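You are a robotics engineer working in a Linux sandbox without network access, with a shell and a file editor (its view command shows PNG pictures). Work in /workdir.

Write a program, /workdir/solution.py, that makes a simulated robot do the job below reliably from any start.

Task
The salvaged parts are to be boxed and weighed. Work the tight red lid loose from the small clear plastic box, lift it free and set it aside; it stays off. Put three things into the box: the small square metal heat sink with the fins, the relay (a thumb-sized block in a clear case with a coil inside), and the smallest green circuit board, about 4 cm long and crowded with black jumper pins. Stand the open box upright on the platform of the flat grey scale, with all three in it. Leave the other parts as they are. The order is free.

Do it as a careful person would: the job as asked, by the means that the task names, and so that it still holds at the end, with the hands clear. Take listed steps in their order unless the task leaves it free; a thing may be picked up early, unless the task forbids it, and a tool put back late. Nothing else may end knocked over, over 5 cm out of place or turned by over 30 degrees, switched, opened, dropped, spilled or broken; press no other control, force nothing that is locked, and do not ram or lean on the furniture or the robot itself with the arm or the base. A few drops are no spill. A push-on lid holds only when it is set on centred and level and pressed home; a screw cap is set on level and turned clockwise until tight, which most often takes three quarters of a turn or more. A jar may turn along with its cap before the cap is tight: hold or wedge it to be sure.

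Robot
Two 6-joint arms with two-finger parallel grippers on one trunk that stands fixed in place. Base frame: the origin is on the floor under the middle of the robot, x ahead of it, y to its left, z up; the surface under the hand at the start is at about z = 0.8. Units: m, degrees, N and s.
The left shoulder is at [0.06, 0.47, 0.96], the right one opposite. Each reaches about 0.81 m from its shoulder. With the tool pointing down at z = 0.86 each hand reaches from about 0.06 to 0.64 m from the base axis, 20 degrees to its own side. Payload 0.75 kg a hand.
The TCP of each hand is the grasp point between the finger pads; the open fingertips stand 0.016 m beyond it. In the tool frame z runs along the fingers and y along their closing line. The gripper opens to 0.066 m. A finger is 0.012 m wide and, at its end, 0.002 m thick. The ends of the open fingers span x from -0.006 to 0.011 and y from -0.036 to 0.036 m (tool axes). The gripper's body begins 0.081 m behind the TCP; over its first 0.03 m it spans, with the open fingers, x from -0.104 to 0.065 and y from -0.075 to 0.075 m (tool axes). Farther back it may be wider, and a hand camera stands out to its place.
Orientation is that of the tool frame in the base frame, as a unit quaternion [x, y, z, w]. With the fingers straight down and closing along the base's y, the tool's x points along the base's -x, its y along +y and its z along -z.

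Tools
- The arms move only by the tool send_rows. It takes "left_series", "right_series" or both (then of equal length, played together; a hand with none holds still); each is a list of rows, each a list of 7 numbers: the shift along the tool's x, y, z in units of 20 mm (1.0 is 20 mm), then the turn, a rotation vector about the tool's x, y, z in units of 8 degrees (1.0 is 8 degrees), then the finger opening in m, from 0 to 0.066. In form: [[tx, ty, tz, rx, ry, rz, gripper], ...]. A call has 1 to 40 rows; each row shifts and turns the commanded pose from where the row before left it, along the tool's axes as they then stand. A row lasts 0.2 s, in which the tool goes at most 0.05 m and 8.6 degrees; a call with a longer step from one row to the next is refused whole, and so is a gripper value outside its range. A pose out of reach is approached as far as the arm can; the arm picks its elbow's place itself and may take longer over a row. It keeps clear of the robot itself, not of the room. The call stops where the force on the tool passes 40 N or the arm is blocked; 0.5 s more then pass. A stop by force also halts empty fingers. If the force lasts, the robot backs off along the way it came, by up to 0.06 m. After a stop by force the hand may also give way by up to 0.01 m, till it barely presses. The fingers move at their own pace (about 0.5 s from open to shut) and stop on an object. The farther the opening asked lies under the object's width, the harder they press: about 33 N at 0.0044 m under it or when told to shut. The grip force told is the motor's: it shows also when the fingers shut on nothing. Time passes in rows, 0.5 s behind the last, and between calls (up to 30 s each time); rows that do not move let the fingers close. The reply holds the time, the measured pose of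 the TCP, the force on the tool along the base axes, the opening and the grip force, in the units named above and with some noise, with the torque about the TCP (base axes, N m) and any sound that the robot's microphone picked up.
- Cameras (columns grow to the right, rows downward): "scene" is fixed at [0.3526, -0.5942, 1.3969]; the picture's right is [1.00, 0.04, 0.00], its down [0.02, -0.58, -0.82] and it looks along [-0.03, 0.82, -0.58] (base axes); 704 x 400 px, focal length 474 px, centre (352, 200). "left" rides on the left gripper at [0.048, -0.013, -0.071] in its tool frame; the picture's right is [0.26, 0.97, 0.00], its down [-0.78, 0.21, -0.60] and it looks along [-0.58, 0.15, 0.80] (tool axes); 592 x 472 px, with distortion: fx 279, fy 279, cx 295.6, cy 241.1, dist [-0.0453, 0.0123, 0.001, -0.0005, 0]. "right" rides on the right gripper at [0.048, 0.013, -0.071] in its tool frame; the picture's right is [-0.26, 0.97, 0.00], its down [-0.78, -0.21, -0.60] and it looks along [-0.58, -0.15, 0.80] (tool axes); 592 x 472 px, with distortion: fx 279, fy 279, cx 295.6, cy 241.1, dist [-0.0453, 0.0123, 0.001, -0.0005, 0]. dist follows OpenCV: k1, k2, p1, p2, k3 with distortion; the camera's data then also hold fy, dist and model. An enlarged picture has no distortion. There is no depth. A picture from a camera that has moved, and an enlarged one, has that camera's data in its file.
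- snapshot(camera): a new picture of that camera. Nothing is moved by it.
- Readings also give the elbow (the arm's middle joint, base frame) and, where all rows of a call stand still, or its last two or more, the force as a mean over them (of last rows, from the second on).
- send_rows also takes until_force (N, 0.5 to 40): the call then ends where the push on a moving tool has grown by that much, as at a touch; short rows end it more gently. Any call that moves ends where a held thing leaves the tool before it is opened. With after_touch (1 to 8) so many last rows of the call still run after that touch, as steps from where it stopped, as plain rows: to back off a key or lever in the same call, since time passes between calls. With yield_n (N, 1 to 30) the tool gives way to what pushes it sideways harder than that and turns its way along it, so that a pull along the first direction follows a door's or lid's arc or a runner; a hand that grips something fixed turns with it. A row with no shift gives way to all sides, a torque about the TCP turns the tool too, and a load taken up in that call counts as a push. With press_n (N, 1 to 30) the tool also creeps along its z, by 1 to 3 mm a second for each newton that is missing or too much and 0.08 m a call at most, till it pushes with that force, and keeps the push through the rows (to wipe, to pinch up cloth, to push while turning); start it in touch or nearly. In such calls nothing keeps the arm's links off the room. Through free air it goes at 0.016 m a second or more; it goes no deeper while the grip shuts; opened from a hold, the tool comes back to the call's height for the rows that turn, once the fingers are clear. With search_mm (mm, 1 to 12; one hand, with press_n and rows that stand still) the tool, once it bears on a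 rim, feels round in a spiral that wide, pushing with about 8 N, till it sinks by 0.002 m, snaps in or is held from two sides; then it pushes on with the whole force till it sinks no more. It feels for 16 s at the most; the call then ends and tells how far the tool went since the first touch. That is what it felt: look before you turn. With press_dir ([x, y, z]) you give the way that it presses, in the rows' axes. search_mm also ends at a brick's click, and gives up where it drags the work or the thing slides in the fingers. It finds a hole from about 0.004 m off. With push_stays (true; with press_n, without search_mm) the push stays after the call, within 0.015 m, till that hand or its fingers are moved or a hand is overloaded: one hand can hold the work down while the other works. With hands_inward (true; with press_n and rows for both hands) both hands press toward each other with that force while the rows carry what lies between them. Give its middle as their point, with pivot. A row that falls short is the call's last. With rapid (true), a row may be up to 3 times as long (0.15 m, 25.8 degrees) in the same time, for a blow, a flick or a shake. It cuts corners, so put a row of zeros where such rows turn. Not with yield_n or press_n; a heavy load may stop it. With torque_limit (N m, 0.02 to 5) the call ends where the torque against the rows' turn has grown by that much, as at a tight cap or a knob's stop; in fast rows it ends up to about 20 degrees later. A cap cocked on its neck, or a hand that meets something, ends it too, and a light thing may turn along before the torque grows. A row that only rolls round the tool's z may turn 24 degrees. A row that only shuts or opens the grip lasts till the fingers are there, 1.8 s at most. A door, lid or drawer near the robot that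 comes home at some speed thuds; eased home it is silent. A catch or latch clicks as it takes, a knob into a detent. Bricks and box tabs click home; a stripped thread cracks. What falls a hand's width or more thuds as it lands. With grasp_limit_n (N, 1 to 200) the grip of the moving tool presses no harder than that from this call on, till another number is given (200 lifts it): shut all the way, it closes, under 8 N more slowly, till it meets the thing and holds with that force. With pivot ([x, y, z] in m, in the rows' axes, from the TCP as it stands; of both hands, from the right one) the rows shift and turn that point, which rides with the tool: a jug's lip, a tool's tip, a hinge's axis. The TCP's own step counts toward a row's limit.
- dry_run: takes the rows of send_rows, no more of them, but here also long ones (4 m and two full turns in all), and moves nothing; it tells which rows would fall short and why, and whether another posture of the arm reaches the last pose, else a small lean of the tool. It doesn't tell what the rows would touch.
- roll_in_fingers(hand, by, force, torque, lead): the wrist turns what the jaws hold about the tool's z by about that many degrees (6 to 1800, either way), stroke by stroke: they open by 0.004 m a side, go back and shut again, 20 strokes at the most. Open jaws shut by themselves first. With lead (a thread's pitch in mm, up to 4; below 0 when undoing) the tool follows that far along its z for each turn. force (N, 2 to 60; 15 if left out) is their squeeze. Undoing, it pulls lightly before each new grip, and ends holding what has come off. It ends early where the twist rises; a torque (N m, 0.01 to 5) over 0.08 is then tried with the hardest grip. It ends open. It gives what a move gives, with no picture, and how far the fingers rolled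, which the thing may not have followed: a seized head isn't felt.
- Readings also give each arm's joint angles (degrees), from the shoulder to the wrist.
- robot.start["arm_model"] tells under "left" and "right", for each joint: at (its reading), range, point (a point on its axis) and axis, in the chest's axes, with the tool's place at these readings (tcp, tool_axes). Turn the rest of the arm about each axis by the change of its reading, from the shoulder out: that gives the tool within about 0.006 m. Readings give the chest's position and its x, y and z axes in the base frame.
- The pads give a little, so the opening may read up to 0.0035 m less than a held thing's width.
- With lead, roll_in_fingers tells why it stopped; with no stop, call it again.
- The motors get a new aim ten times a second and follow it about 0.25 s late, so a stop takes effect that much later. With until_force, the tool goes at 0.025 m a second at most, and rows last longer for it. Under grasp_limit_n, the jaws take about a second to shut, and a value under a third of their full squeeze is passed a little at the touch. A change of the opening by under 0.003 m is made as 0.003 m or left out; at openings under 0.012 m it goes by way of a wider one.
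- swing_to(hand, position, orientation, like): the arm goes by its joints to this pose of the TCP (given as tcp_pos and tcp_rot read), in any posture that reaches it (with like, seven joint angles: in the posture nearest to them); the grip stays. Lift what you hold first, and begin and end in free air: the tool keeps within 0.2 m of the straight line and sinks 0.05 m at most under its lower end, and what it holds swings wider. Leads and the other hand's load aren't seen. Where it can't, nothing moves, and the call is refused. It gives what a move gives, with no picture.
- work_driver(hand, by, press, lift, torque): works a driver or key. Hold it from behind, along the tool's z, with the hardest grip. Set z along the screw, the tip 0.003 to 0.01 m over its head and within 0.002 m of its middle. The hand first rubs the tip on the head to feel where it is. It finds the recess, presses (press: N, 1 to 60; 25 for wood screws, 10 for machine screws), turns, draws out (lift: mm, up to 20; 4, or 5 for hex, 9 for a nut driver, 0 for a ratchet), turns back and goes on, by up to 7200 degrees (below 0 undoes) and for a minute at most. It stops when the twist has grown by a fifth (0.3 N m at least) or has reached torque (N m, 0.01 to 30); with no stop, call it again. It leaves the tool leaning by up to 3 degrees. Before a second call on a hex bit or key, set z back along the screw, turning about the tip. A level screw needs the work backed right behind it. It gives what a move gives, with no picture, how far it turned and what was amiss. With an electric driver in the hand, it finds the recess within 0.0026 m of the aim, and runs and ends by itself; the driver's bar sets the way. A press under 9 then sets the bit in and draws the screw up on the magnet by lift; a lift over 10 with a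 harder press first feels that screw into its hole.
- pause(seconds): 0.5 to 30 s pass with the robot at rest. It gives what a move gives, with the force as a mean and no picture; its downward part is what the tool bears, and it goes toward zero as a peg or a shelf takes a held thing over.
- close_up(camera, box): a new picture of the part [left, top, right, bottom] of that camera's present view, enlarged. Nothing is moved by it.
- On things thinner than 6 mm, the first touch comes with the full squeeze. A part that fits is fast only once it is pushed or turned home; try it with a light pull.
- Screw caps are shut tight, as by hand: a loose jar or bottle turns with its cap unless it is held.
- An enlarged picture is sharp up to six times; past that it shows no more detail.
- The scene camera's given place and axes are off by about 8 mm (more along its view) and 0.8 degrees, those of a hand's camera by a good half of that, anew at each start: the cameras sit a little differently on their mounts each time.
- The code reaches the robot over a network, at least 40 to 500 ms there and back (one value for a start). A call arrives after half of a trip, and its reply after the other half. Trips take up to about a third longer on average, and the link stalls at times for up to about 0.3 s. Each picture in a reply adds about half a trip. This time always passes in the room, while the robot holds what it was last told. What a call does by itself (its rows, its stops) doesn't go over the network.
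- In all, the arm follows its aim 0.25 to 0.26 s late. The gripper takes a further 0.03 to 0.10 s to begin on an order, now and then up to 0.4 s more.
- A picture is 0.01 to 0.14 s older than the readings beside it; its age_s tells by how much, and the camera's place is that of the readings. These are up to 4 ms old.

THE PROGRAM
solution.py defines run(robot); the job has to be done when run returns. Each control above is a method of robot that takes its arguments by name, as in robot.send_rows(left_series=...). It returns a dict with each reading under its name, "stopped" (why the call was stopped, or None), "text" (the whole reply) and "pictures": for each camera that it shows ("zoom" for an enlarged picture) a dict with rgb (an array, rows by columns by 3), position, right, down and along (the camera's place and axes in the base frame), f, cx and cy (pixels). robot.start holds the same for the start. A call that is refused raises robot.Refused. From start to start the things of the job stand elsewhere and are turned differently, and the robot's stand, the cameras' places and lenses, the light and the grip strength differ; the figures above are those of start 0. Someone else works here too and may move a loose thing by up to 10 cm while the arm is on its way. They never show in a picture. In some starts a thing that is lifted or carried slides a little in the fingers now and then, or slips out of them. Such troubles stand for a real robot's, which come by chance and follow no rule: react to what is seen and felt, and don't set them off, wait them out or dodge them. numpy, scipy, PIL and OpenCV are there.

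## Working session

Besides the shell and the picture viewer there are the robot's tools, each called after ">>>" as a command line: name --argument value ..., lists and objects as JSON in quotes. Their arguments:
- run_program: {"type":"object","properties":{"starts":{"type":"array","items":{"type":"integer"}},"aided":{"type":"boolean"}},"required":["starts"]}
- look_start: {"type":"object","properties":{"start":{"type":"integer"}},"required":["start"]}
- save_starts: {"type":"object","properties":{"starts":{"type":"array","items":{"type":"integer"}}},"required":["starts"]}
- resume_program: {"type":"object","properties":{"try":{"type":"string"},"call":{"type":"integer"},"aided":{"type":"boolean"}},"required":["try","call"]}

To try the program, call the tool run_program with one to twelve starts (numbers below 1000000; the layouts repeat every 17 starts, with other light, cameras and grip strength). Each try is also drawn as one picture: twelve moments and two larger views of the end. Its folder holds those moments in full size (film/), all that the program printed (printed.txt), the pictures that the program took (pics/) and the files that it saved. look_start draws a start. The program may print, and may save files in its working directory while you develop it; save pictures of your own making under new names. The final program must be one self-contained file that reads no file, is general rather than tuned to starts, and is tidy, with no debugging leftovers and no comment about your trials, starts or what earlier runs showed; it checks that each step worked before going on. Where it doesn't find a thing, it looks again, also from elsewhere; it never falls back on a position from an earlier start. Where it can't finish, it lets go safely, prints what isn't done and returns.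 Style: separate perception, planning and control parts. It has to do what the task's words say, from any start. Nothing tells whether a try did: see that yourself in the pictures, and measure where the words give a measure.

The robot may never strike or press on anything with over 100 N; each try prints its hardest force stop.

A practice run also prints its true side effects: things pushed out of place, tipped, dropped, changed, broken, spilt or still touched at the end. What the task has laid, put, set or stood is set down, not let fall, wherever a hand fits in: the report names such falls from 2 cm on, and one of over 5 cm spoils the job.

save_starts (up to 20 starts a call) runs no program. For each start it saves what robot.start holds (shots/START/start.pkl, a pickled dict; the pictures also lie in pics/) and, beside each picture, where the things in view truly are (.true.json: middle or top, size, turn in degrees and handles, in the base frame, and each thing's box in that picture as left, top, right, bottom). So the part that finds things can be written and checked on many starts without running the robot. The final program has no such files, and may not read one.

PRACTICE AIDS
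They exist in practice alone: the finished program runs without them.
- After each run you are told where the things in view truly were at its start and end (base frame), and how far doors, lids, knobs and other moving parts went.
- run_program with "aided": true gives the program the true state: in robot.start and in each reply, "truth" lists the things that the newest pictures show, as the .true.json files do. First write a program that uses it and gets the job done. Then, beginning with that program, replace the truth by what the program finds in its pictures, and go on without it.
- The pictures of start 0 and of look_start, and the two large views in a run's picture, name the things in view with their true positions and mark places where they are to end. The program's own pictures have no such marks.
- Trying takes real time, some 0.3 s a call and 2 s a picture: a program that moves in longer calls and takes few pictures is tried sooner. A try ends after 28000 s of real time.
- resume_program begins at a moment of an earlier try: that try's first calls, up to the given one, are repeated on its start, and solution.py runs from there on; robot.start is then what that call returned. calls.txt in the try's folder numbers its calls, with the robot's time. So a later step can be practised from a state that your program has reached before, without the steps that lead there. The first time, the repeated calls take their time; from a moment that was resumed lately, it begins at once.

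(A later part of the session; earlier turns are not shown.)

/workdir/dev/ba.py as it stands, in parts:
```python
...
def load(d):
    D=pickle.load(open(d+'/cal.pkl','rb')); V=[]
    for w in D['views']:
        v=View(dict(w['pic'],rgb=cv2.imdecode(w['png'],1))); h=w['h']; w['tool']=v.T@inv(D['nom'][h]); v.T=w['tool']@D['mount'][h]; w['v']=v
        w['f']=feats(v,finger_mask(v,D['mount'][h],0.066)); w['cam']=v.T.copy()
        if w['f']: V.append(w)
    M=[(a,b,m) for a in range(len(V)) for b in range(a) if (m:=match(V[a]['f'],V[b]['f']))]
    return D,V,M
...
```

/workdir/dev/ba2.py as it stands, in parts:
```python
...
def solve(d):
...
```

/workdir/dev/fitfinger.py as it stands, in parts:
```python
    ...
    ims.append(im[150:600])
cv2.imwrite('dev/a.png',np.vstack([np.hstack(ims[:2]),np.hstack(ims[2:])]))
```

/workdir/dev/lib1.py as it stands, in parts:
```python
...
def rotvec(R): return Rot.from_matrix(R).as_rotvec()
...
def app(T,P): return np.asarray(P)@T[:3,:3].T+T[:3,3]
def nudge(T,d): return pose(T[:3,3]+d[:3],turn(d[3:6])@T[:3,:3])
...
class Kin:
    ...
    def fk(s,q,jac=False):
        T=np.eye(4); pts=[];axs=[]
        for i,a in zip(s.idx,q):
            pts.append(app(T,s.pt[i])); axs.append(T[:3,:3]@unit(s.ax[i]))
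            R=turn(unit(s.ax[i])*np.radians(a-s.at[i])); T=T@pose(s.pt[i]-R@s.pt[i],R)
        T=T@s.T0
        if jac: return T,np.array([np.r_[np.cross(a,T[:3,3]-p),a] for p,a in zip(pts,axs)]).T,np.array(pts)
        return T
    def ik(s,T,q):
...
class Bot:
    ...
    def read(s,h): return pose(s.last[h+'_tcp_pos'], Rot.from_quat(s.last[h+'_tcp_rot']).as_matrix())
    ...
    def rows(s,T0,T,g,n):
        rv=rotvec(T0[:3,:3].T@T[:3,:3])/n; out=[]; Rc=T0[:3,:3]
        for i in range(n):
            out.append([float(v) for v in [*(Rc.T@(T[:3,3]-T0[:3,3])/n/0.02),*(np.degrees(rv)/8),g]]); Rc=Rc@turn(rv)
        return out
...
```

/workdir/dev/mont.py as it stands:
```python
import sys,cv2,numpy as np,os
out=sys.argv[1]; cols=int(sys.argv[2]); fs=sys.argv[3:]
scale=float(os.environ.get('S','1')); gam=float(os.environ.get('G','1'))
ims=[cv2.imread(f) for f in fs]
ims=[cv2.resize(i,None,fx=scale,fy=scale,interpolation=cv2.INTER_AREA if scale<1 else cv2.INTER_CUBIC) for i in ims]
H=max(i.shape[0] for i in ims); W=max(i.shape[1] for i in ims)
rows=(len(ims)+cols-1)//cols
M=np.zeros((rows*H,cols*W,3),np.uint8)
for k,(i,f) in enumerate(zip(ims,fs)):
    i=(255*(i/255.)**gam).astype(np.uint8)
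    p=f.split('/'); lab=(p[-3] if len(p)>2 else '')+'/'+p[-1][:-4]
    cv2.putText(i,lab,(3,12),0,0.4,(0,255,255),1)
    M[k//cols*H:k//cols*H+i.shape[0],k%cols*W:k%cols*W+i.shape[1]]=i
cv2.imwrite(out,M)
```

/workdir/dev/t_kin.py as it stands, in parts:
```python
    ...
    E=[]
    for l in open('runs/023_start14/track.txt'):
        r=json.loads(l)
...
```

```bash
cd /workdir; cat dev/harness.py; cat dev/e17.py; cat dev/ba.py; cat dev/ba2.py; cat dev/ba3.py
```

```text
class Pop(Exception): pass
class Rig:
    def __init__(s,robot):
        s.b=b=Bot(robot); s.T=truth(robot.start); s.c0=np.array(s.T['lid']['centre']); s.upd()
        s0=b.report
        def rep(h):
            s0(h); s.hs+=heard(b.last); 
            if 'truth' in b.last: s.T.update(truth(b.last))
        s.hs=''; b.report=rep
        b.calib('left'); b.calib('right'); s.latched=True; s.n=0
    def upd(s): s.L=lidpose(s.T['lid']); s.yaw=s.T['lid']['yaw']
    def P(s,*p): return app(s.L,np.array(p)/1000)
    def D(s,*p): return s.L[:3,:3]@np.array(p)/1000
    def state(s):
        b=s.b; Lb=inv(lidpose(s.T['parts box'])); o=''
        for h in('left','right'):
            t=b.true(h)
            o+='%s%s p%.0f w%.0f/%.0f F%s '%(h[0].upper(),(app(Lb,t[:3,3])*1000).round().astype(int),np.degrees(-np.arcsin(t[2,2])),b.last[h+'_gripper_width']*1000,b.last[h+'_finger_force'],np.round(b.last[h+'_wrist_force']).astype(int))
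        a,l=s.T['parts box'],s.T['lid']
        return o+'b%d/t%d/y%d l%d/t%d'%(round(a['centre'][2]*1000)-800,a['tilt'],a['yaw']+90,round(l['centre'][2]*1000)-800,l['tilt'])
    def check(s,tag=''):
        s.tag=tag; log('    STATE',tag,s.state())
        if 'pop' in s.hs or s.b.last['stopped']: raise Pop()
    def ready(s,pitch=35):
        b=s.b; s.upd(); s.RR=aim(s.yaw+180,40)
        b.goto('left',s.P(0,130,130),aim(s.yaw,55),g=0.066); b.goto('right',s.P(0,-105,55),s.RR,g=0.066)
        b.goto('left',s.P(0,102,55),aim(s.yaw,pitch))
        b.locate('left',s.L); b.locate('right',s.L)
        if s.n==0: b.go_on('right',s.P(0,-98,50),s.RR,fix=1); b.locate('right',s.L)
        s.n+=1; s.hs=''
    def flap(s,z=44):
        s.b.go_on('right',s.P(0,-70,z),s.RR,fix=1,step=0.01); s.b.send('right',g=0,hold=4)
    def resync(s,h):
        t=s.b.true(h); s.b.swing(h,t[:3,3]+[0,0,0.02],t[:3,:3])
    def reset(s):
        b=s.b; s.upd()
        if b.last['left_finger_force']>8 or b.grip['left']==0 and b.last['left_gripper_width']>0.01: b.send('left',g=0.066,hold=3)
        for h,g in(('left',None),('right',0.066)):
            if g: b.send(h,g=g,hold=3); s.upd()
            sg=1 if h=='left' else -1; t=b.true(h)[:3,3]
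            b.go_on(h,t+s.D(0,40*sg,2),step=0.01)
            if b.last['stopped']: b.go_on(h,t+s.D(0,40*sg,2),step=0.01)
            b.goto(h,s.P(0,120*sg,85 if sg>0 else 70),aim(s.yaw+(0 if sg>0 else 180),45))
        if s.hs.rfind('pop')>s.hs.rfind('snap'):
            s.upd(); b.goto('left',s.P(0,110,140),aim(s.yaw,55),g=0)
            b.goto('left',s.P(0,0,125),aim(-45,85)); b.go_on('left',s.P(0,0,84),fix=1)
            for k in range(5):
                b.shift('left',[0,0,-0.016 if k==0 else -0.005],step=0.004)
                if s.hs.rfind('pop')<s.hs.rfind('snap') or b.last['stopped']: break
            b.goto('left',s.P(0,0,145),aim(-45,85)); b.goto('left',s.P(0,130,130),aim(s.yaw,55),g=0.066)
            if s.hs.rfind('pop')>s.hs.rfind('snap'): return False
        s.upd(); e=s.c0-s.T['lid']['centre']
        if s.T['lid']['tilt']>3: return False
        if np.linalg.norm(e[:2])>0.012 or abs(s.yaw+90)>5:
            s.RR=aim(s.yaw+180,40); b.goto('right',s.P(0,-102,52),s.RR); b.locate('right',s.L); s.flap()
            b.go_on('right',b.true('right')[:3,3]+[0,0,0.006],fix=2)
            s.upd(); s.L=pose([s.c0[0],s.c0[1],0.8]); b.go_on('right',s.P(0,-70,50),aim(90,40),fix=1,step=0.01)
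            b.go_on('right',s.P(0,-70,44),aim(90,40),fix=2); b.send('right',g=0.066,hold=3); b.go_on('right',s.P(0,-112,52))
        return True
    def tilt(s,h,deg,axis,tip=(0,0,0.016),**kw):
        C=s.b.cmd[h]; Rn=turn(np.radians(deg)*np.array(axis))@C[:3,:3]; tip=np.array(tip)
        s.b.send(h,pose(app(C,tip)-Rn@tip,Rn),deg=3,**kw)
    def trial(s,fn,*par):
        log('=== TRIAL',fn.__name__,par)
        try: fn(s,*par); s.tag='end'
        except Pop: pass
        res('POP' if 'pop' in s.hs else '---',fn.__name__,*par,'@',s.tag,s.state(),'STOP' if s.b.last['stopped'] else '')
        return s.reset()
def run(robot):
    b=Bot(robot); T=truth(robot.start); c=np.array(T['lid']['centre']); out=[]; rng=np.random.default_rng(1)
    K={h:Kin(robot.start['arm_model'][h],np.array(robot.start['chest position'])) for h in('left','right')}
    def shot(h):
        r=robot.snapshot(camera=h); p=r['pictures'][h]
        out.append(dict(h=h,q=np.delete(b.last[h+'_joint angles'],2),T=b.read(h),C=b.cmd[h],F=b.last[h+'_wrist_force'],pic={k:v for k,v in p.items() if k!='rgb'},png=cv2.imencode('.png',p['rgb'])[1]))
    b.calib('left'); b.calib('right')
    for h,sg in(('left',1),('right',-1)):
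        o='right' if h=='left' else 'left'
        b.goto(o,[0.3,-sg*0.42,1.08],aim(0,90),step=0.045,deg=8.4)
        n=0; q=np.delete(b.last[h+'_joint angles'],2)
        while n<30:
            hd=sg*rng.uniform(-100,10); pt=rng.choice([40,50,65,80,90]); ro=rng.uniform(-50,50) if pt>60 else rng.uniform(-10,10)
            R=aim(hd,pt,ro); t=np.array([c[0]+rng.uniform(-.08,.02),c[1]+sg*rng.uniform(-.05,.2),0.8])
            al=R@b.nom[h][:3,2]; al=unit(al+0.5*R[:,2]); hgt=rng.uniform(0.11,0.25)
            if al[2]>-0.25: continue
            cam=t+al*max(hgt/al[2],-0.25); cam[2]=0.8+hgt; p=cam-R@b.nom[h][:3,3]
            if p[2]<0.895: continue
            q1,e=K[h].ik(pose(p,R),q)
            if e>1e-3 or q1[2]>140 or q1[4]<20 or abs(q1[3])>100 or abs(q1[5])>160 or q1[4]>120: continue
            b.goto(h,p,R,step=0.04,deg=8,hold=1); shot(h); n+=1; q=q1
        b.goto(h,[0.38,sg*0.3,1.05],aim(0,90))
    pickle.dump(dict(views=out,mount=b.mount,nom=b.nom,truth=T,model=robot.start['arm_model'],chest=robot.start['chest position']),open('cal.pkl','wb'))
import sys,time
exec(open('dev/lib1.py').read())
def log(*a): pass
X0,Y0,RES=0.15,-0.6,0.001
gx,gy=np.meshgrid(X0+(np.arange(550)+.5)*RES,Y0+(np.arange(1250)+.5)*RES)
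G=np.c_[gx.ravel(),gy.ravel(),np.full(gx.size,0.8)]
sift=cv2.SIFT_create(contrastThreshold=0.02)
def ortho(v,hide):
    uv=v.project(G).astype(np.float32).reshape(*gx.shape,2)-0.5
    Q=app(inv(v.T),G); d=np.linalg.norm(Q,axis=1); gsd=(d*d/(v.T[2,3]-0.8)/v.f).reshape(gx.shape)
    im=cv2.GaussianBlur(v.rgb,(0,0),1.5).astype(np.float32)
    bad=hide|(cv2.blur(im[...,2]-im[...,0],(9,9))<0.06*cv2.blur(im[...,2],(9,9)))
    g=cv2.remap(cv2.GaussianBlur(v.rgb.astype(np.float32).mean(2),(0,0),.7),uv,None,cv2.INTER_LINEAR)
    m=(cv2.remap((~bad).astype(np.uint8),uv,None,cv2.INTER_NEAREST)>0)&(Q[:,2].reshape(gx.shape)>0.02)&(gsd<0.0022)&(np.hypot(Q[:,0],Q[:,1])<1.7*Q[:,2]).reshape(gx.shape)
    mf=m.astype(np.float32); g=np.log(g+8)
    hp=(g-cv2.GaussianBlur(g*mf,(0,0),6)/(cv2.GaussianBlur(mf,(0,0),6)+1e-3))*mf
    return np.uint8(np.clip(128+hp*45/(hp[m].std()+1e-6),0,255)) if m.any() else None,cv2.erode(m.astype(np.uint8),np.ones((7,7))),gsd
def feats(v,hide):
    o,m,gsd=ortho(v,hide)
    if o is None: return None
    kp=sift.detect(o,m); kp=list({(round(k.pt[0]),round(k.pt[1])):k for k in kp if k.size<14}.values()); kp=sorted(kp,key=lambda k:-k.response)[:900]
    if len(kp)<10: return None
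    for k in kp: k.angle=0
    kp,de=sift.compute(o,kp); pt=np.array([k.pt for k in kp])
    P=np.c_[X0+(pt[:,0]+.5)*RES,Y0+(pt[:,1]+.5)*RES,np.full(len(pt),.8)]
    return dict(P=P,ray=app(inv(v.T),P),de=de/np.linalg.norm(de,axis=1)[:,None],s=np.maximum(gsd[pt[:,1].astype(int),pt[:,0].astype(int)],0.0008),o=o)
def match(a,b):
    D=np.linalg.norm(a['P'][:,None,:2]-b['P'][None,:,:2],axis=2)
    S=np.where(D<0.06,a['de']@b['de'].T,0); j=S.argmax(1); i=np.arange(len(j))
    ok=(S.argmax(0)[j]==i)&(S[i,j]>0.87); i,j=i[ok],j[ok]
    if len(i)<12: return None
    H,inl=cv2.findHomography(a['P'][i,:2]*1000,b['P'][j,:2]*1000,cv2.RANSAC,1.5)
    if H is None or inl.sum()<12: return None
    inl=inl[:,0]>0; return i[inl],j[inl]
def load(d):
    D=pickle.load(open(d+'/cal.pkl','rb')); V=[]
    for w in D['views']:
        v=View(dict(w['pic'],rgb=cv2.imdecode(w['png'],1))); h=w['h']; w['tool']=v.T@inv(D['nom'][h]); v.T=w['tool']@D['mount'][h]; w['v']=v
        w['f']=feats(v,finger_mask(v,D['mount'][h],0.066)); w['cam']=v.T.copy()
        if w['f']: V.append(w)
    M=[(a,b,m) for a in range(len(V)) for b in range(a) if (m:=match(V[a]['f'],V[b]['f']))]
    return D,V,M
def hitJ(T,ray):
    d=ray@T[:3,:3].T; r=d*((0.8-T[2,3])/d[:,2])[:,None]; P=T[:3,3]+r
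    A=np.zeros((len(r),3,6)); A[:,:,:3]=np.eye(3)
    for k in range(3): A[:,:,3+k]=np.cross(np.eye(3)[k],r)
    J=A[:,:2]-(r[:,:2]/r[:,2:])[:,:,None]*A[:,2:]
    J[:,:,2]+=0
    return P[:,:2],J
if __name__=='__main__':
  for d in sys.argv[1:]:
    t=time.time(); D,V,M=load(d); print(len(V),'views',len(M),'pairs',np.median([len(m[2][0]) for m in M]),'t',time.time()-t,'feat',np.median([len(w['f']['P']) for w in V]))
    print('links',[sum(len(m[2][0]) for m in M if k in m[:2]) for k in range(len(V))])
    cv2.imwrite('dev/b.png',np.hstack([V[k]['f']['o'][200:1050:1] for k in (0,3,6)]))
    for w in V: w['f'].pop('o'); w.pop('v'); w.pop('png')
    pickle.dump((D['mount'],D['nom'],D['model'],D['chest'],V,M),open(d+'/m.pkl','wb'))
import sys
exec(open('dev/lib1.py').read())
def hit(T,ray):
    d=ray@T[:3,:3].T; return T[:3,3]+d*((0.8-T[2,3])/d[:,2])[:,None]
def hitJ(T,P):
    r=P-T[:3,3]; A=np.zeros((len(r),3,6)); A[:,:,:3]=np.eye(3)
    for k in range(3): A[:,:,3+k]=np.cross(np.eye(3)[k],r)
    return A[:,:2]-(r[:,:2]/r[:,2:])[:,:,None]*A[:,2:]
def solve(d):
    mount,nom,model,chest,V,M=pickle.load(open(d+'/m.pkl','rb')); n=len(V); x=np.zeros((n,6))
    W=np.tile(1/np.array([.01]*3+[.05]*3)**2,n)
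    for it,c in enumerate([30,10,3,1,1,.7,.7]):
        H=np.diag(W); g=W*x.ravel(); T=[nudge(w['cam'],e) for w,e in zip(V,x)]; al=[]
        for a,b,(i,j) in M:
            i,j=i[:60],j[:60]
            A=hit(T[a],V[a]['f']['ray'][i]); B=hit(T[b],V[b]['f']['ray'][j]); s=np.hypot(V[a]['f']['s'][i],V[b]['f']['s'][j])*.5
            r=(A-B)[:,:2]/s[:,None]; w=1/np.sqrt(1+(r*r).sum(1)/c**2); al.append(np.linalg.norm(A-B,axis=1))
            J=(np.concatenate([hitJ(T[a],(A+B)/2),-hitJ(T[b],(A+B)/2)],2)*(w/s)[:,None,None]).reshape(-1,12); ix=np.r_[6*a:6*a+6,6*b:6*b+6]
            H[np.ix_(ix,ix)]+=J.T@J; g[ix]+=J.T@(r*w[:,None]).ravel()
        x-=np.linalg.solve(H,g).reshape(n,6)
    print('median resid mm',np.median(np.concatenate(al))*1000)
    links=[sum(len(m[2][0]) for m in M if k in m[:2]) for k in range(n)]
    out=[dict(h=w['h'],q=w['q'],tool=w['tool'],cam=nudge(w['cam'],e),C=w['C'],F=w['F']) for w,e,l in zip(V,x,links) if l>1000]
    pickle.dump((mount,nom,model,chest,out),open(d+'/p.pkl','wb'))
for d in sys.argv[1:]: solve(d)
import sys
exec(open('dev/lib1.py').read())
def torques(K,q):
    T,J,p=K.fk(q,True); ax=J[3:].T
    ms=[(p[2],2),(p[4],4),(T[:3,3]-0.11*T[:3,2],6)]
    return np.array([[np.cross(m-p[j],[0,0,-1])@ax[j] if j<n else 0 for m,n in ms] for j in range(6)])
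def skew(v): return np.array([[0,-v[2],v[1]],[v[2],0,-v[0]],[-v[1],v[0],0]])
def fit(d,use,show=False):
    mount,nom,model,chest,V=pickle.load(open(d+'/p.pkl','rb'))
    K={h:Kin(model[h],np.array(chest)) for h in mount}; A=[];Y=[]
    names=['bias','flex','play','gain','fric','sin','cos']; sd=dict(bias=.03,flex=.3,play=.02,gain=.02,fric=.02,sin=.01,cos=.01); N=6*len(names)+6
    for w in V:
        h=w['h']; J=K[h].fk(w['q'],True)[1]; t=torques(K[h],w['q'])@[.6,.6,1]; P=w['tool']@mount[h]; C=w['cam']
        S=np.eye(6); S[:3,3:]=-skew(P[:3,3]-w['tool'][:3,3]); Jc=S@J; R=w['tool'][:3,:3]
        qc=K[h].ik(w['C'],w['q'])[0]-K[h].ik(w['tool'],w['q'])[0]; q=np.radians(w['q'])
        f=dict(bias=np.ones(6),flex=t,play=np.tanh(t/.005),gain=q,fric=np.tanh(qc/.2),sin=np.sin(q),cos=np.cos(q))
        row=np.zeros((6,4+2*N)); o=4+N*(h=='right')
        row[:,o:o+N]=np.hstack([Jc*f[n]*(n in use) for n in names]+[np.kron(np.eye(2),R)])
        r=C[:3,3]-[.42,0,.8]; row[0,0]=row[1,1]=1; row[:3,2]=np.cross([0,0,1],r); row[5,2]=1; row[:3,3]=r
        A.append(row); Y.append(np.r_[(C-P)[:3,3],rotvec(C[:3,:3]@P[:3,:3].T)])
    A=np.array(A);Y=np.array(Y); s=np.array([.0005]*3+[.0026]*3); pr=np.r_[np.repeat([sd[n] for n in names],6),[.003]*3,[.005]*3]; pr=np.r_[[.05]*4,pr,pr]; w=np.ones(len(Y))
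    for _ in range(10):
        B=(A/s[None,:,None]*w[:,None,None]).reshape(-1,A.shape[2]); x=np.linalg.solve(B.T@B+np.diag(pr**-2.),B.T@(Y/s*w[:,None]).ravel())
        R=Y-A@x; e=np.sqrt(((R/s)**2).mean(1)); w=1/np.sqrt(1+(e/1.5)**2)**1.5
    u=np.array([1000]*3+[57.3]*3); ok=e<4
    print(d[-7:],use,'raw',(np.sqrt((Y[ok]**2).mean(0))*u).round(1),'rms',(np.sqrt((R[ok]**2).mean(0))*u).round(2),'out',(~ok).sum(),'sim',(x[:4]*1000).round(1))
    if show:
        for k in(0,1):
            p=x[4+k*N:4+(k+1)*N]; print('  ',*[(n,np.degrees(p[6*i:6*i+6]).round(2).tolist()) for i,n in enumerate(names) if n in use],'mount',(p[-6:]*u).round(1))
        for v,r in zip(V,R):
            if np.sqrt(((r/s)**2).mean())>4: print('   out',v['h'],v['q'],(r*u).round(1))
for d in sys.argv[1:]:
    for m in (['bias'],['bias','flex'],['bias','flex','play'],['bias','flex','gain'],['bias','flex','fric'],['bias','flex','play','gain','fric','sin','cos']): fit(d,m,len(m)==2 or m[-1]=='play')
```

View /workdir/start0/pics/000_scene.png

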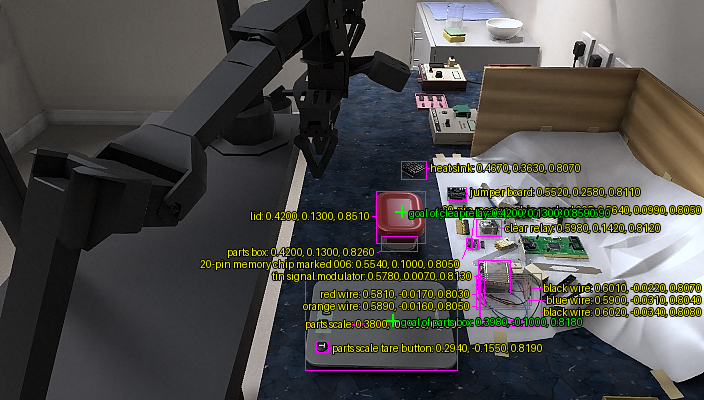

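```bash
cd /workdir; python3 dev/mont.py dev/m1.png 2 shots/0/pics/000_left.png shots/0/pics/000_right.png shots/5/pics/000_left.png shots/5/pics/000_right.png; cat dev/e15.py; cat dev/e16.py; cat shots/0/pics/000_scene.true.json | head -c 5000; cat dev/show_truth.py
```

```text
def skew(s,back,d,x,y,z,p,g):
    b=s.b; s.ready(38); R=aim(s.yaw+d,p); bk=s.D(-1000*np.sin(np.radians(d)),1000*np.cos(np.radians(d)),0)
    b.go_on('left',s.P(x,y,z)+bk*0.04,R,fix=1)
    if back=='flap': s.flap()
    if back=='V':
        RR=aim(s.yaw+180,43); b.send('right',g=0.036,hold=1); b.go_on('right',s.P(0,-85,21),RR,fix=1); b.go_on('right',s.P(0,-59,20),RR,fix=1,step=0.01)
    b.go_on('left',s.P(x,y,z),R,step=0.01,fix=1); s.check('at'); res('       at',s.state())
    if back!='none': b.shift('right',s.D(0,6,0),step=0.005); s.check('rpush')
    b.send('left',g=g/1000,hold=4); s.check('shut')
def run(robot):
    s=Rig(robot)
    for back in('V','flap','none'):
      for par in [(13,-7,44,22,35,48),(13,-7,42,24,50,48),(13,-7,45,17,33,48),(13,-7,43,22,42,48),(22,-11,43,22,35,45)]:
        if not s.trial(skew,back,*par): return
def lever(s,d,p,z,yA):
    b=s.b; s.ready(38); R=aim(s.yaw+d,p); a=np.radians(d); sg=np.sign(d)
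    bk=np.array([-np.sin(a),np.cos(a),0]); cl=np.array([np.cos(a),np.sin(a),0])*sg
    w=(35+59.5-yA)/(np.cos(a)+abs(np.sin(a))); pr=np.radians(p)
    tcp=np.array([-35*sg,yA,z])+cl*w/2+bk*(16*np.cos(pr)+6*np.sin(pr))
    b.go_on('left',s.P(*(tcp+bk*45+[0,0,14])),R); b.locate('left',s.L)
    b.go_on('left',s.P(*(tcp+bk*40)),R,fix=2)
    b.go_on('left',s.P(*tcp),R,step=0.01,fix=1); s.check('at'); res('       at',tcp.round(),s.state().split('R[')[0],s.state().split()[-2:])
    b.send('left',g=0,hold=4); res('       shut',s.state().split('R[')[0],s.state().split()[-2:]); s.check('shut')
    for i in range(7):
        s.tilt('left',4,s.L[:3,:3]@cl*sg,tip=(0,0,0.016)); s.check(i)
def run(robot):
    s=Rig(robot)
    for d in (22.5,-22.5):
      for par in [(35,17,20),(39,17,20),(35,19,17),(33,19,20)]:
        if not s.trial(lever,d,*par): return
{"time_s": 0.0, "things": [{"name": "parts box", "centre": [0.42, 0.13, 0.826], "size": [0.122, 0.082, 0.053], "yaw": -90.0, "tilt": 0, "foot_top_z": [0.8, 0.853], "box": [381, 236, 417, 251]}, {"name": "heat sink", "centre": [0.467, 0.363, 0.807], "size": [0.04, 0.04, 0.014], "yaw": 131.0, "tilt": 0, "foot_top_z": [0.8, 0.814], "box": [401, 161, 426, 179]}, {"name": "jumper board", "centre": [0.552, 0.258, 0.811], "size": [0.039, 0.027, 0.019], "yaw": 176.0, "tilt": 0, "foot_top_z": [0.802, 0.821], "box": [447, 187, 466, 200]}, {"name": "clear relay", "centre": [0.598, 0.142, 0.812], "size": [0.026, 0.04, 0.021], "yaw": -83.0, "tilt": 0, "foot_top_z": [0.802, 0.823], "box": [476, 219, 501, 236]}, {"name": "parts scale pan", "top": [0.398, -0.1, 0.818], "size": [0.146, 0.14], "yaw": -90.0}, {"name": "parts scale tare button", "centre": [0.294, -0.155, 0.819], "handles": [[0.294, -0.155, 0.821]], "moves": "slides", "axis": [0.0, 0.0, -1.0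], "now": -0.0, "shut_open": [0.0, 0.002], "box": [316, 341, 328, 352]}, {"name": "parts scale", "centre": [0.38, -0.1, 0.809], "size": [0.17, 0.22, 0.018], "yaw": -90.0, "tilt": 0, "foot_top_z": [0.8, 0.818], "box": [305, 279, 457, 370]}, {"name": "lid", "centre": [0.42, 0.13, 0.851], "size": [0.13, 0.09, 0.017], "yaw": -90.0, "tilt": 0, "foot_top_z": [0.843, 0.86], "box": [376, 191, 425, 243]}, {"name": "tin signal modulator", "centre": [0.578, 0.007, 0.813], "size": [0.054, 0.051, 0.022], "yaw": -98.0, "tilt": 0, "foot_top_z": [0.802, 0.824], "box": [478, 260, 510, 293]}, {"name": "red wire", "centre": [0.581, -0.017, 0.803], "corners": [[0.621, 0.003, 0.805], [0.556, 0.008, 0.802], [0.553, -0.024, 0.802], [0.605, -0.053, 0.802]], "top_z": 0.806, "box": [476, 279, 525, 307]}, {"name": "20-pin memory chip marked 006", "centre": [0.554, 0.1, 0.805], "size": [0.025, 0.008, 0.007], "yaw": -102.0, "tilt": 0, "foot_top_z": [0.802, 0.808], "box": [466, 238, 472, 248]}, {"name": "orange wire", "centre": [0.589, -0.016, 0.805], "corners": [[0.635, -0.015, 0.806], [0.602, 0.017, 0.807], [0.546, -0.022, 0.803], [0.561, -0.06, 0.803]], "top_z": 0.807, "box": [476, 275, 529, 309]}, {"name": "blue wire", "centre": [0.59, -0.031, 0.804], "corners": [[0.615, 0.012, 0.803], [0.559, 0.008, 0.809], [0.562, -0.06, 0.807], [0.609, -0.08, 0.803]], "top_z": 0.809, "box": [479, 277, 527, 320]}, {"name": "20-pin memory chip marked 005", "centre": [0.564, 0.099, 0.805], "size": [0.024, 0.008, 0.007], "yaw": -112.0, "tilt": 0, "foot_top_z": [0.802, 0.808], "box": [471, 239, 478, 249]}, {"name": "black wire", "centre": [0.601, -0.022, 0.807], "corners": [[0.625, -0.043, 0.804], [0.632, 0.004, 0.809], [0.561, 0.008, 0.811], [0.568, -0.037, 0.809]], "top_z": 0.811, "box": [484, 277, 531, 305]}, {"name":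 "black wire", "centre": [0.602, -0.034, 0.808], "corners": [[0.65, -0.01, 0.814], [0.588, 0.038, 0.804], [0.558, -0.05, 0.805], [0.602, -0.094, 0.805]], "top_z": 0.816, "box": [480, 273, 541, 326]}]}import json,pickle,sys
import numpy as np
for s in range(17):
    d=pickle.load(open(f'shots/{s}/start.pkl','rb'))
    T={}
    for c in ['scene','left','right']:
        for t in json.load(open(f'shots/{s}/pics/000_{c}.true.json'))['things']:
            T.setdefault(t['name'],t)
    print('--',s,'L',d['left_tcp_pos'],'R',d['right_tcp_pos'],'chest',d['chest position'],d['chest axes'][0], 'scenecam',d['pictures']['scene']['position'],d['pictures']['scene']['f'], d['pictures']['left']['f'])
    for n in ['parts box','lid','heat sink','jumper board','clear relay','parts scale']:
        t=T.get(n)
        print('   ',n,t and (t['centre'],t['size'],t['yaw'],t['foot_top_z']))
    print('    others',[n for n in T if n not in ['parts box','lid','heat sink','jumper board','clear relay','parts scale']])
```

View /workdir/dev/m1.png

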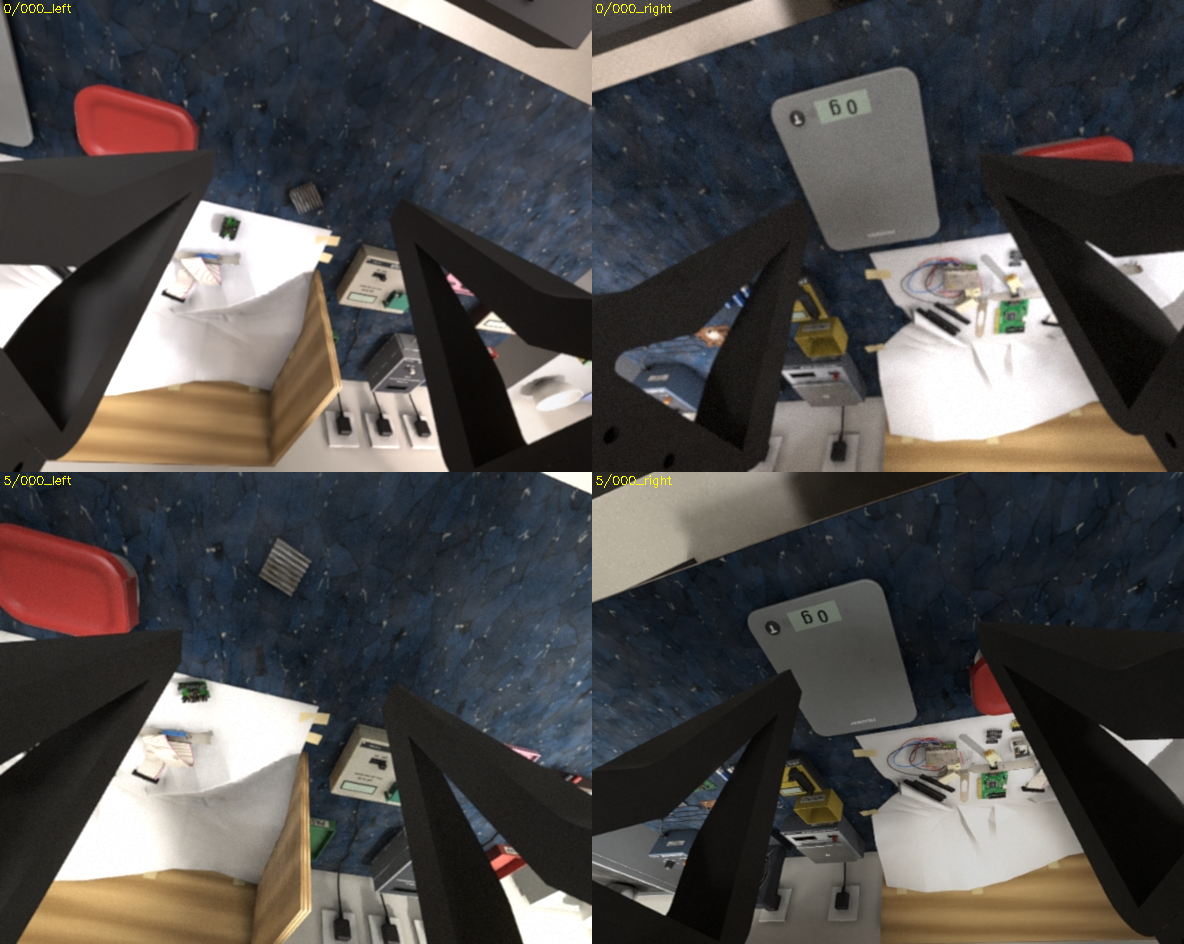

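```bash
cd /workdir; cat > dev/fric.py <<'EOF'
import sys,glob
exec(open('dev/lib1.py').read())
import matplotlib; matplotlib.use('Agg'); import matplotlib.pyplot as plt
def torques(K,q):
    T,J,p=K.fk(q,True); ax=J[3:].T
    ms=[(p[2],2),(p[4],4),(T[:3,3]-0.11*T[:3,2],6),(app(T,[0.05,0,-0.1]),6)]
    return np.array([[np.cross(m-p[j],[0,0,-1])@ax[j] if j<n else 0 for m,n in ms] for j in range(6)])
fig,ax=plt.subplots(4,6,figsize=(18,10))
for r,d in enumerate(['runs/025_start14','runs/025_start5']):
    D=pickle.load(open(d+'/cal.pkl','rb')); L=[json.loads(l) for l in open(d+'/track.txt')]
    for k,h in enumerate(('left','right')):
        K=Kin(D['model'][h],np.array(D['chest'])); prev=None; rows=[]
        for l in L:
            if l['h']!=h: continue
            q=K.ik(np.array(l['T']),np.delete(l['q'],2))[0]; qc,e=K.ik(np.array(l['C']),q)
            if prev is not None and e<1e-3:
                # final direction of the commanded straight path
                C0=prev; C=np.array(l['C']); back=nudge(C,0.1*np.r_[(C0-C)[:3,3],rotvec(C0[:3,:3]@C[:3,:3].T)])
                dq=qc-K.ik(back,qc)[0]
                rows.append((qc-q,dq,torques(K,q)@[.6,.6,1,0]))
            prev=np.array(l['C'])
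        E,S,G=map(np.array,zip(*rows))
        for j in range(6):
            ax[2*r+k,j].scatter(G[:,j] if j in(1,2,3,4) else S[:,j],E[:,j],c=np.tanh(S[:,j]/.5),cmap='coolwarm',s=12); ax[2*r+k,j].grid(); ax[2*r+k,j].set_title(f'{d[-7:]} {h} j{j}')
plt.tight_layout(); plt.savefig('dev/a.png',dpi=75)
EOF
python3 dev/fric.py
```

```text
Traceback (most recent call last):
  File "/workdir/dev/fric.py", line 3, in <module>
    import matplotlib; matplotlib.use('Agg'); import matplotlib.pyplot as plt
    ^^^^^^^^^^^^^^^^^
ModuleNotFoundError: No module named 'matplotlib'
```

```bash
cd /workdir; cat > dev/plot.py <<'EOF'
import numpy as np, cv2
def scatter(x,y,c=None,title='',w=300,h=240):
    im=np.full((h,w,3),255,np.uint8); x=np.asarray(x,float); y=np.asarray(y,float)
    x0,x1,y0,y1=x.min(),x.max()+1e-9,min(y.min(),0),max(y.max(),0)+1e-9
    X=lambda v:int(35+(v-x0)/(x1-x0)*(w-45)); Y=lambda v:int(h-20-(v-y0)/(y1-y0)*(h-40))
    cv2.line(im,(30,Y(0)),(w,Y(0)),(180,180,180))
    for i in range(len(x)):
        t=0 if c is None else c[i]; cv2.circle(im,(X(x[i]),Y(y[i])),2,(int(127-127*t),int(120*(1-abs(t))),int(127+127*t)),-1)
    for s,p in((title,(40,12)),('%.2f'%y1,(0,24)),('%.2f'%y0,(0,h-20)),('%.2f'%x0,(30,h-5)),('%.2f'%x1,(w-45,h-5))): cv2.putText(im,s,p,0,.38,(0,0,0),1,cv2.LINE_AA)
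    cv2.rectangle(im,(0,0),(w-1,h-1),(0,0,0)); return im
def grid(ims,n,out): cv2.imwrite(out,np.vstack([np.hstack(ims[i:i+n]) for i in range(0,len(ims),n)]))
EOF
python3 - <<'EOF'
s=open('/workdir/dev/fric.py').read()
s=s.replace("import matplotlib; matplotlib.use('Agg'); import matplotlib.pyplot as plt","from plot import *").replace("fig,ax=plt.subplots(4,6,figsize=(18,10))","ims=[]")
s=s[:s.index("            ax[2*r")]+"            ims.append(scatter(G[:,j] if j in(1,2,3,4) else S[:,j],E[:,j],np.tanh(S[:,j]/.5),f'{d[-7:]} {h} j{j}',250,200))\ngrid(ims,6,'dev/a.png')\n"
open('/workdir/dev/fric.py','w').write(s)
EOF
python3 dev/fric.py
```

```text
(no output)
```

View /workdir/dev/a.png

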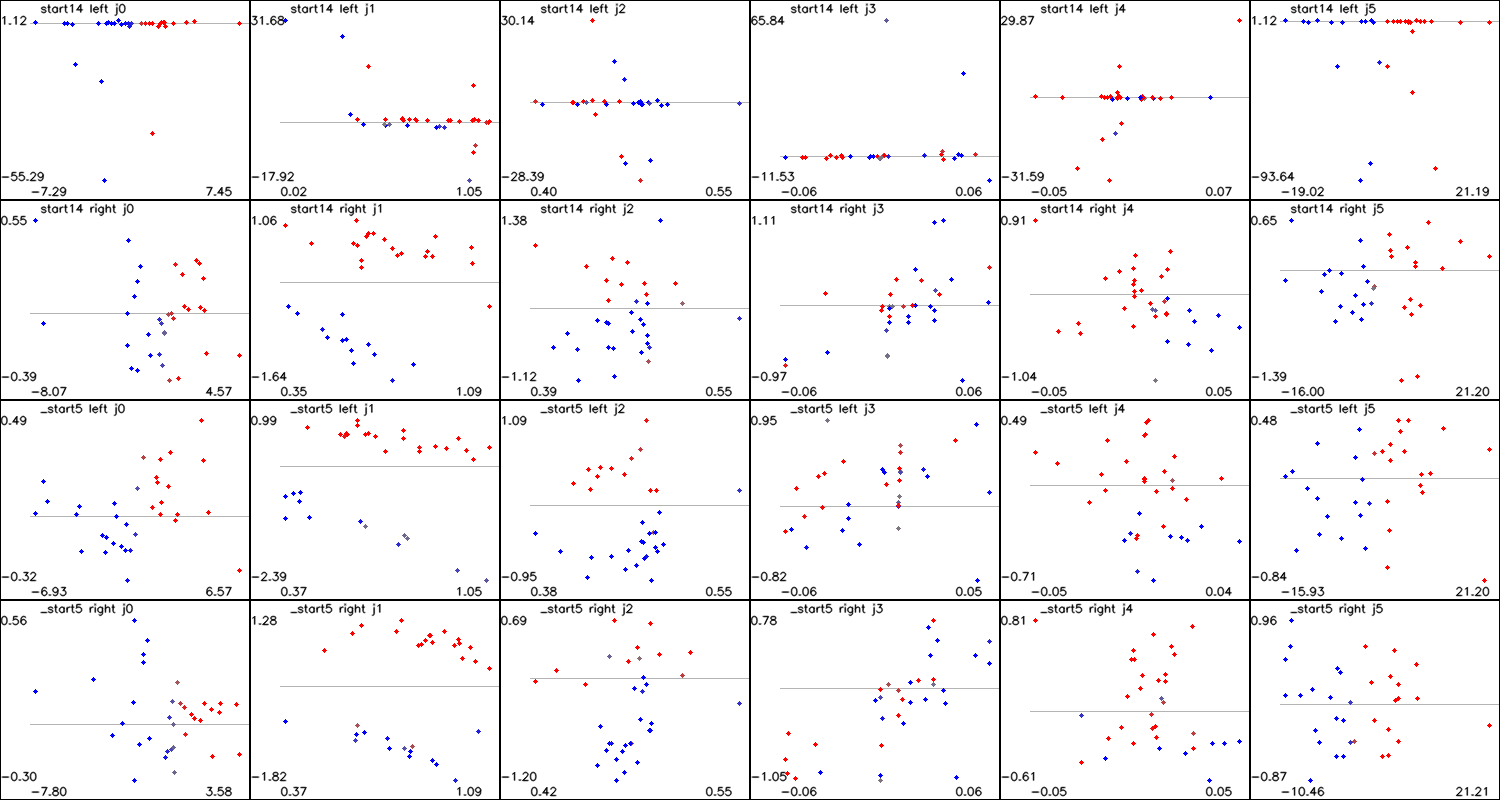

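```bash
cd /workdir; cat > dev/fric2.py <<'EOF'
import sys,glob
exec(open('dev/lib1.py').read())
from plot import *
def torques(K,q):
    T,J,p=K.fk(q,True); ax=J[3:].T
    ms=[(p[2],2),(p[4],4),(T[:3,3]-0.11*T[:3,2],6),(app(T,[0.05,0,-0.1]),6)]
    return np.array([[np.cross(m-p[j],[0,0,-1])@ax[j] if j<n else 0 for m,n in ms] for j in range(6)])
def skew(v): return np.array([[0,-v[2],v[1]],[v[2],0,-v[0]],[-v[1],v[0],0]])
ims=[]
for r,d in enumerate(['runs/025_start14','runs/025_start5']):
    D=pickle.load(open(d+'/cal.pkl','rb')); L=[json.loads(l) for l in open(d+'/track.txt')]
    for k,h in enumerate(('left','right')):
        K=Kin(D['model'][h],np.array(D['chest'])); prev=None; rows=[]
        for l in L:
            if l['h']!=h: continue
            q=K.ik(np.array(l['T']),np.delete(l['q'],2))[0]; C=np.array(l['C']); qc,e=K.ik(C,q)
            if prev is not None and e<1e-3 and np.abs(qc-q).max()<3:
                C0=prev; qq=qc; s=np.zeros(6)
                for t in np.linspace(0,1,21)[1:]:
                    q2=K.ik(nudge(C,t*np.r_[(C0-C)[:3,3],rotvec(C0[:3,:3]@C[:3,:3].T)]),qq)[0]; qq=q2
                    s=np.where((np.abs(s)<1)&(np.abs(qc-q2)>0.4),np.sign(qc-q2),s)
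                J=K.fk(q,True)[1]; S=np.eye(6); S[:3,3:]=-skew(C[:3,3]-[.3,0,1.1])
                rows.append((qc-q,s,torques(K,q)@[.6,.6,1,0],np.degrees(np.linalg.solve(J,S)),J))
            prev=C
        E,S,G,O,J=map(np.array,zip(*rows)); n=len(E)
        A=np.concatenate([O,np.eye(6)*S[:,None],np.eye(6)*G[:,None],np.eye(6)*(S*np.abs(G))[:,None]],2)
        pr=np.r_[[.01]*6,[1]*6,[.001,2,2,5,5,5],[.001,2,2,.001,.001,.001]]; w=np.ones((n,6))
        for _ in range(10):
            B=(A*w[...,None]).reshape(-1,24)/.1; x=np.linalg.solve(B.T@B+np.diag(pr**-2.),B.T@(E*w).ravel()/.1); R=E-A@x; w=1/np.sqrt(1+(R/.15)**2)
        print(d[-7:],h,'off',(x[:3]*1000).round(1),np.degrees(x[3:6]).round(2),'\n  fric',x[6:12].round(2),'\n  sag',x[12:18].round(2),'\n  fric*load',x[18:].round(2),'\n  med',np.median(np.abs(R),0).round(2), 'mm',np.percentile(np.linalg.norm(np.einsum('nij,nj->ni',J[:,:3],np.radians(R)),axis=1),[50,90])*1000)
        for j in range(6): ims.append(scatter(G[:,j] if j in(1,2,3,4) else np.arange(n),(E-O@x[:6])[:,j],S[:,j],f'{d[-7:]} {h} j{j}',250,200))
grid(ims,6,'dev/a.png')
EOF
python3 dev/fric2.py; head -c 900 runs/025_start5/track.txt; python3 -c "
import pickle
for s in range(4):
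    d=pickle.load(open(f'shots/{s}/start.pkl','rb')); print(d['left_tcp_pos'],d['left_tcp_rot'],d['right_tcp_pos'],d['right_tcp_rot'],d['chest position'],d['chest axes'][0]); print({k:v for k,v in d['pictures']['left'].items() if k!='rgb'})
print(d['arm_model']['left'])
"
```

```text
start14 left off [ 1.  -0.4 -8.7] [0.81 0.77 0.12] 
  fric [0.11 0.57 1.01 0.19 0.22 0.22] 
  sag [ 0.   -1.29 -1.08 -2.48 -3.9  -0.01] 
  fric*load [ 0.    0.56 -1.24 -0.   -0.    0.  ] 
  med [0.11 0.18 0.12 0.17 0.18 0.16] mm [1.5178 2.6059]
start14 right off [ 0.7  0.8 -9.5] [-0.86  0.61  0.13] 
  fric [0.12 0.3  1.53 0.12 0.22 0.21] 
  sag [ 0.   -1.6  -0.59 -4.89  0.74  0.  ] 
  fric*load [ 0.    0.98 -2.29  0.   -0.   -0.  ] 
  med [0.13 0.08 0.18 0.1  0.21 0.21] mm [1.309  1.9842]
_start5 left off [ 0.6 -0.8 -7.8] [ 0.48  1.01 -0.06] 
  fric [0.15 0.4  0.68 0.15 0.26 0.27] 
  sag [ 0.   -1.72 -0.79 -5.81 -4.12  0.01] 
  fric*load [ 0.    0.91 -0.38  0.   -0.   -0.  ] 
  med [0.06 0.07 0.1  0.1  0.1  0.17] mm [0.9833 2.0246]
_start5 right off [  1.4   1.9 -11.4] [-1.2   0.7   0.13] 
  fric [0.11 0.51 0.33 0.09 0.2  0.17] 
  sag [ 0.   -1.55 -0.7  -2.58 -2.14  0.03] 
  fric*load [ 0.    0.78  0.45 -0.    0.   -0.  ] 
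  med [0.05 0.07 0.14 0.09 0.11 0.2 ] mm [1.1934 2.0257]
{"h": "left", "T": [[-0.9999920000400002, 3.999980000100001e-06, 0.003999980000100001, 0.4161], [-3.999980000100001e-06, 0.9999980000100004, -0.0019999900000500005, 0.2997], [-0.003999980000100001, -0.0019999900000500005, -0.9999900000500002, 1.1207], [0.0, 0.0, 0.0, 1.0]], "C": [[-1.0, 0.0, 6.123233995736766e-17, 0.42], [0.0, 1.0, 0.0, 0.3], [-6.123233995736766e-17, 0.0, -1.0, 1.12], [0.0, 0.0, 0.0, 1.0]], "q": [25.5, 8.4, 0.0, 67.6, 0.0, 103.8, 25.5], "F": [-16.6, 5.8, -12.0], "st": null}
{"h": "left", "T": [[0.2964435575427491, 0.003730988712008684, 0.9550430864179007, 0.5463], [-0.01559413244509795, 0.9998779676614303, 0.0009342475756075374, 0.3012], [-0.9549230546094714, -0.015170020055314658, 0.2964655633742944, 1.3061], [0.0, 0.0, 0.0, 1.0]], "C": [[0.29237170472273677, 0.0, 0.9563047559630354, 0.55], [0.0, 1.0, 0.0, 0.3], [-0.9563047559630354, 0.0, 0.29237170472273677, 1.3], [0.0[0.3164, 0.2746, 1.1295] [0.0, 1.0, 0.004, -0.003] [0.2885, -0.0314, 1.0724] [0.0, 1.0, -0.007, -0.003] [-0.0001, 0.0, 0.9602] [1.0, -0.0002, 0.0]
{'position': array([0.2692, 0.2616, 1.2   ]), 'right': array([-0.2563,  0.9666,  0.0095]), 'down': array([0.7791, 0.2007, 0.594 ]), 'along': array([ 0.5721,  0.1596, -0.8045]), 'f': 279.0, 'cx': 295.6, 'cy': 241.1, 'fy': 279.0, 'dist': array([-0.0453,  0.0123,  0.001 , -0.0005,  0.    ]), 'model': 'radial', 'age_s': 0.044}
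[0.3187, 0.1544, 1.0381] [0.001, 1.0, 0.005, -0.003] [0.2796, -0.0763, 1.0784] [-0.001, 1.0, -0.006, -0.003] [0.0001, -0.0001, 0.9599] [1.0, -0.0002, 0.0]
{'position': array([0.2708, 0.1418, 1.1087]), 'right': array([-0.2536,  0.9672,  0.012 ]), 'down': array([0.7807, 0.1973, 0.593 ]), 'along': array([ 0.5711,  0.1598, -0.8052]), 'f': 279.0, 'cx': 295.6, 'cy': 241.1, 'fy': 279.0, 'dist': array([-0.0453,  0.0123,  0.001 , -0.0005,  0.    ]), 'model': 'radial', 'age_s': 0.026}
[0.3677, 0.1995, 1.0383] [0.001, 1.0, 0.004, -0.004] [0.2786, -0.0817, 1.0952] [0.001, 1.0, -0.005, -0.002] [0.0001, -0.0001, 0.96] [1.0, -0.0002, 0.0]
{'position': array([0.321 , 0.1858, 1.1093]), 'right': array([-0.2549,  0.9669,  0.0097]), 'down': array([0.7802, 0.1998, 0.5928]), 'along': array([ 0.5713,  0.1586, -0.8053]), 'f': 279.0, 'cx': 295.6, 'cy': 241.1, 'fy': 279.0, 'dist': array([-0.0453,  0.0123,  0.001 , -0.0005,  0.    ]), 'model': 'radial', 'age_s': 0.095}
[0.2817, 0.2152, 1.1487] [0.001, 1.0, 0.003, -0.002] [0.3506, -0.0494, 1.0365] [-0.001, 1.0, -0.006, -0.004] [-0.0001, 0.0001, 0.96] [1.0, -0.0002, 0.0]
{'position': array([0.2338, 0.2024, 1.2193]), 'right': array([-0.2541,  0.9672,  0.0087]), 'down': array([0.7797, 0.1995, 0.5935]), 'along': array([ 0.5722,  0.1575, -0.8048]), 'f': 279.0, 'cx': 295.6, 'cy': 241.1, 'fy': 279.0, 'dist': array([-0.0453,  0.0123,  0.001 , -0.0005,  0.    ]), 'model': 'radial', 'age_s': 0.015}
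{'at': [48.97, -1.35, 0.0, 74.46, 0.02, 107.41, 48.86], 'range': [[-175.0, 175.0], [-104.0, 70.0], [0.0, 0.0], [2.0, 178.0], [-175.0, 175.0], [-105.0, 126.0], [-175.0, 175.0]], 'point': [[0.06, 0.47, -0.048], [0.06, 0.47, 0.0], [0.06, 0.47, 0.0], [0.0944, 0.4304, 0.3013], [0.2201, 0.2861, 0.3594], [0.2829, 0.2139, 0.3885], [0.2822, 0.2146, 0.2837]], 'axis': [[0.0, 0.0, -1.0], [0.7543, 0.6565, 0.0], [0.0, 0.0, 0.0], [0.7543, 0.6565, 0.0], [-0.6282, 0.7218, -0.2905], [0.7544, 0.6564, -0.0003], [0.0063, -0.0067, 1.0]], 'slides': [False, False, False, False, False, False, False], 'tcp': [0.2817, 0.2152, 0.1887], 'tool_axes': [[-1.0, 0.0011, 0.0055], [0.0012, 1.0, 0.0067], [-0.0055, 0.0067, -1.0]]}
```

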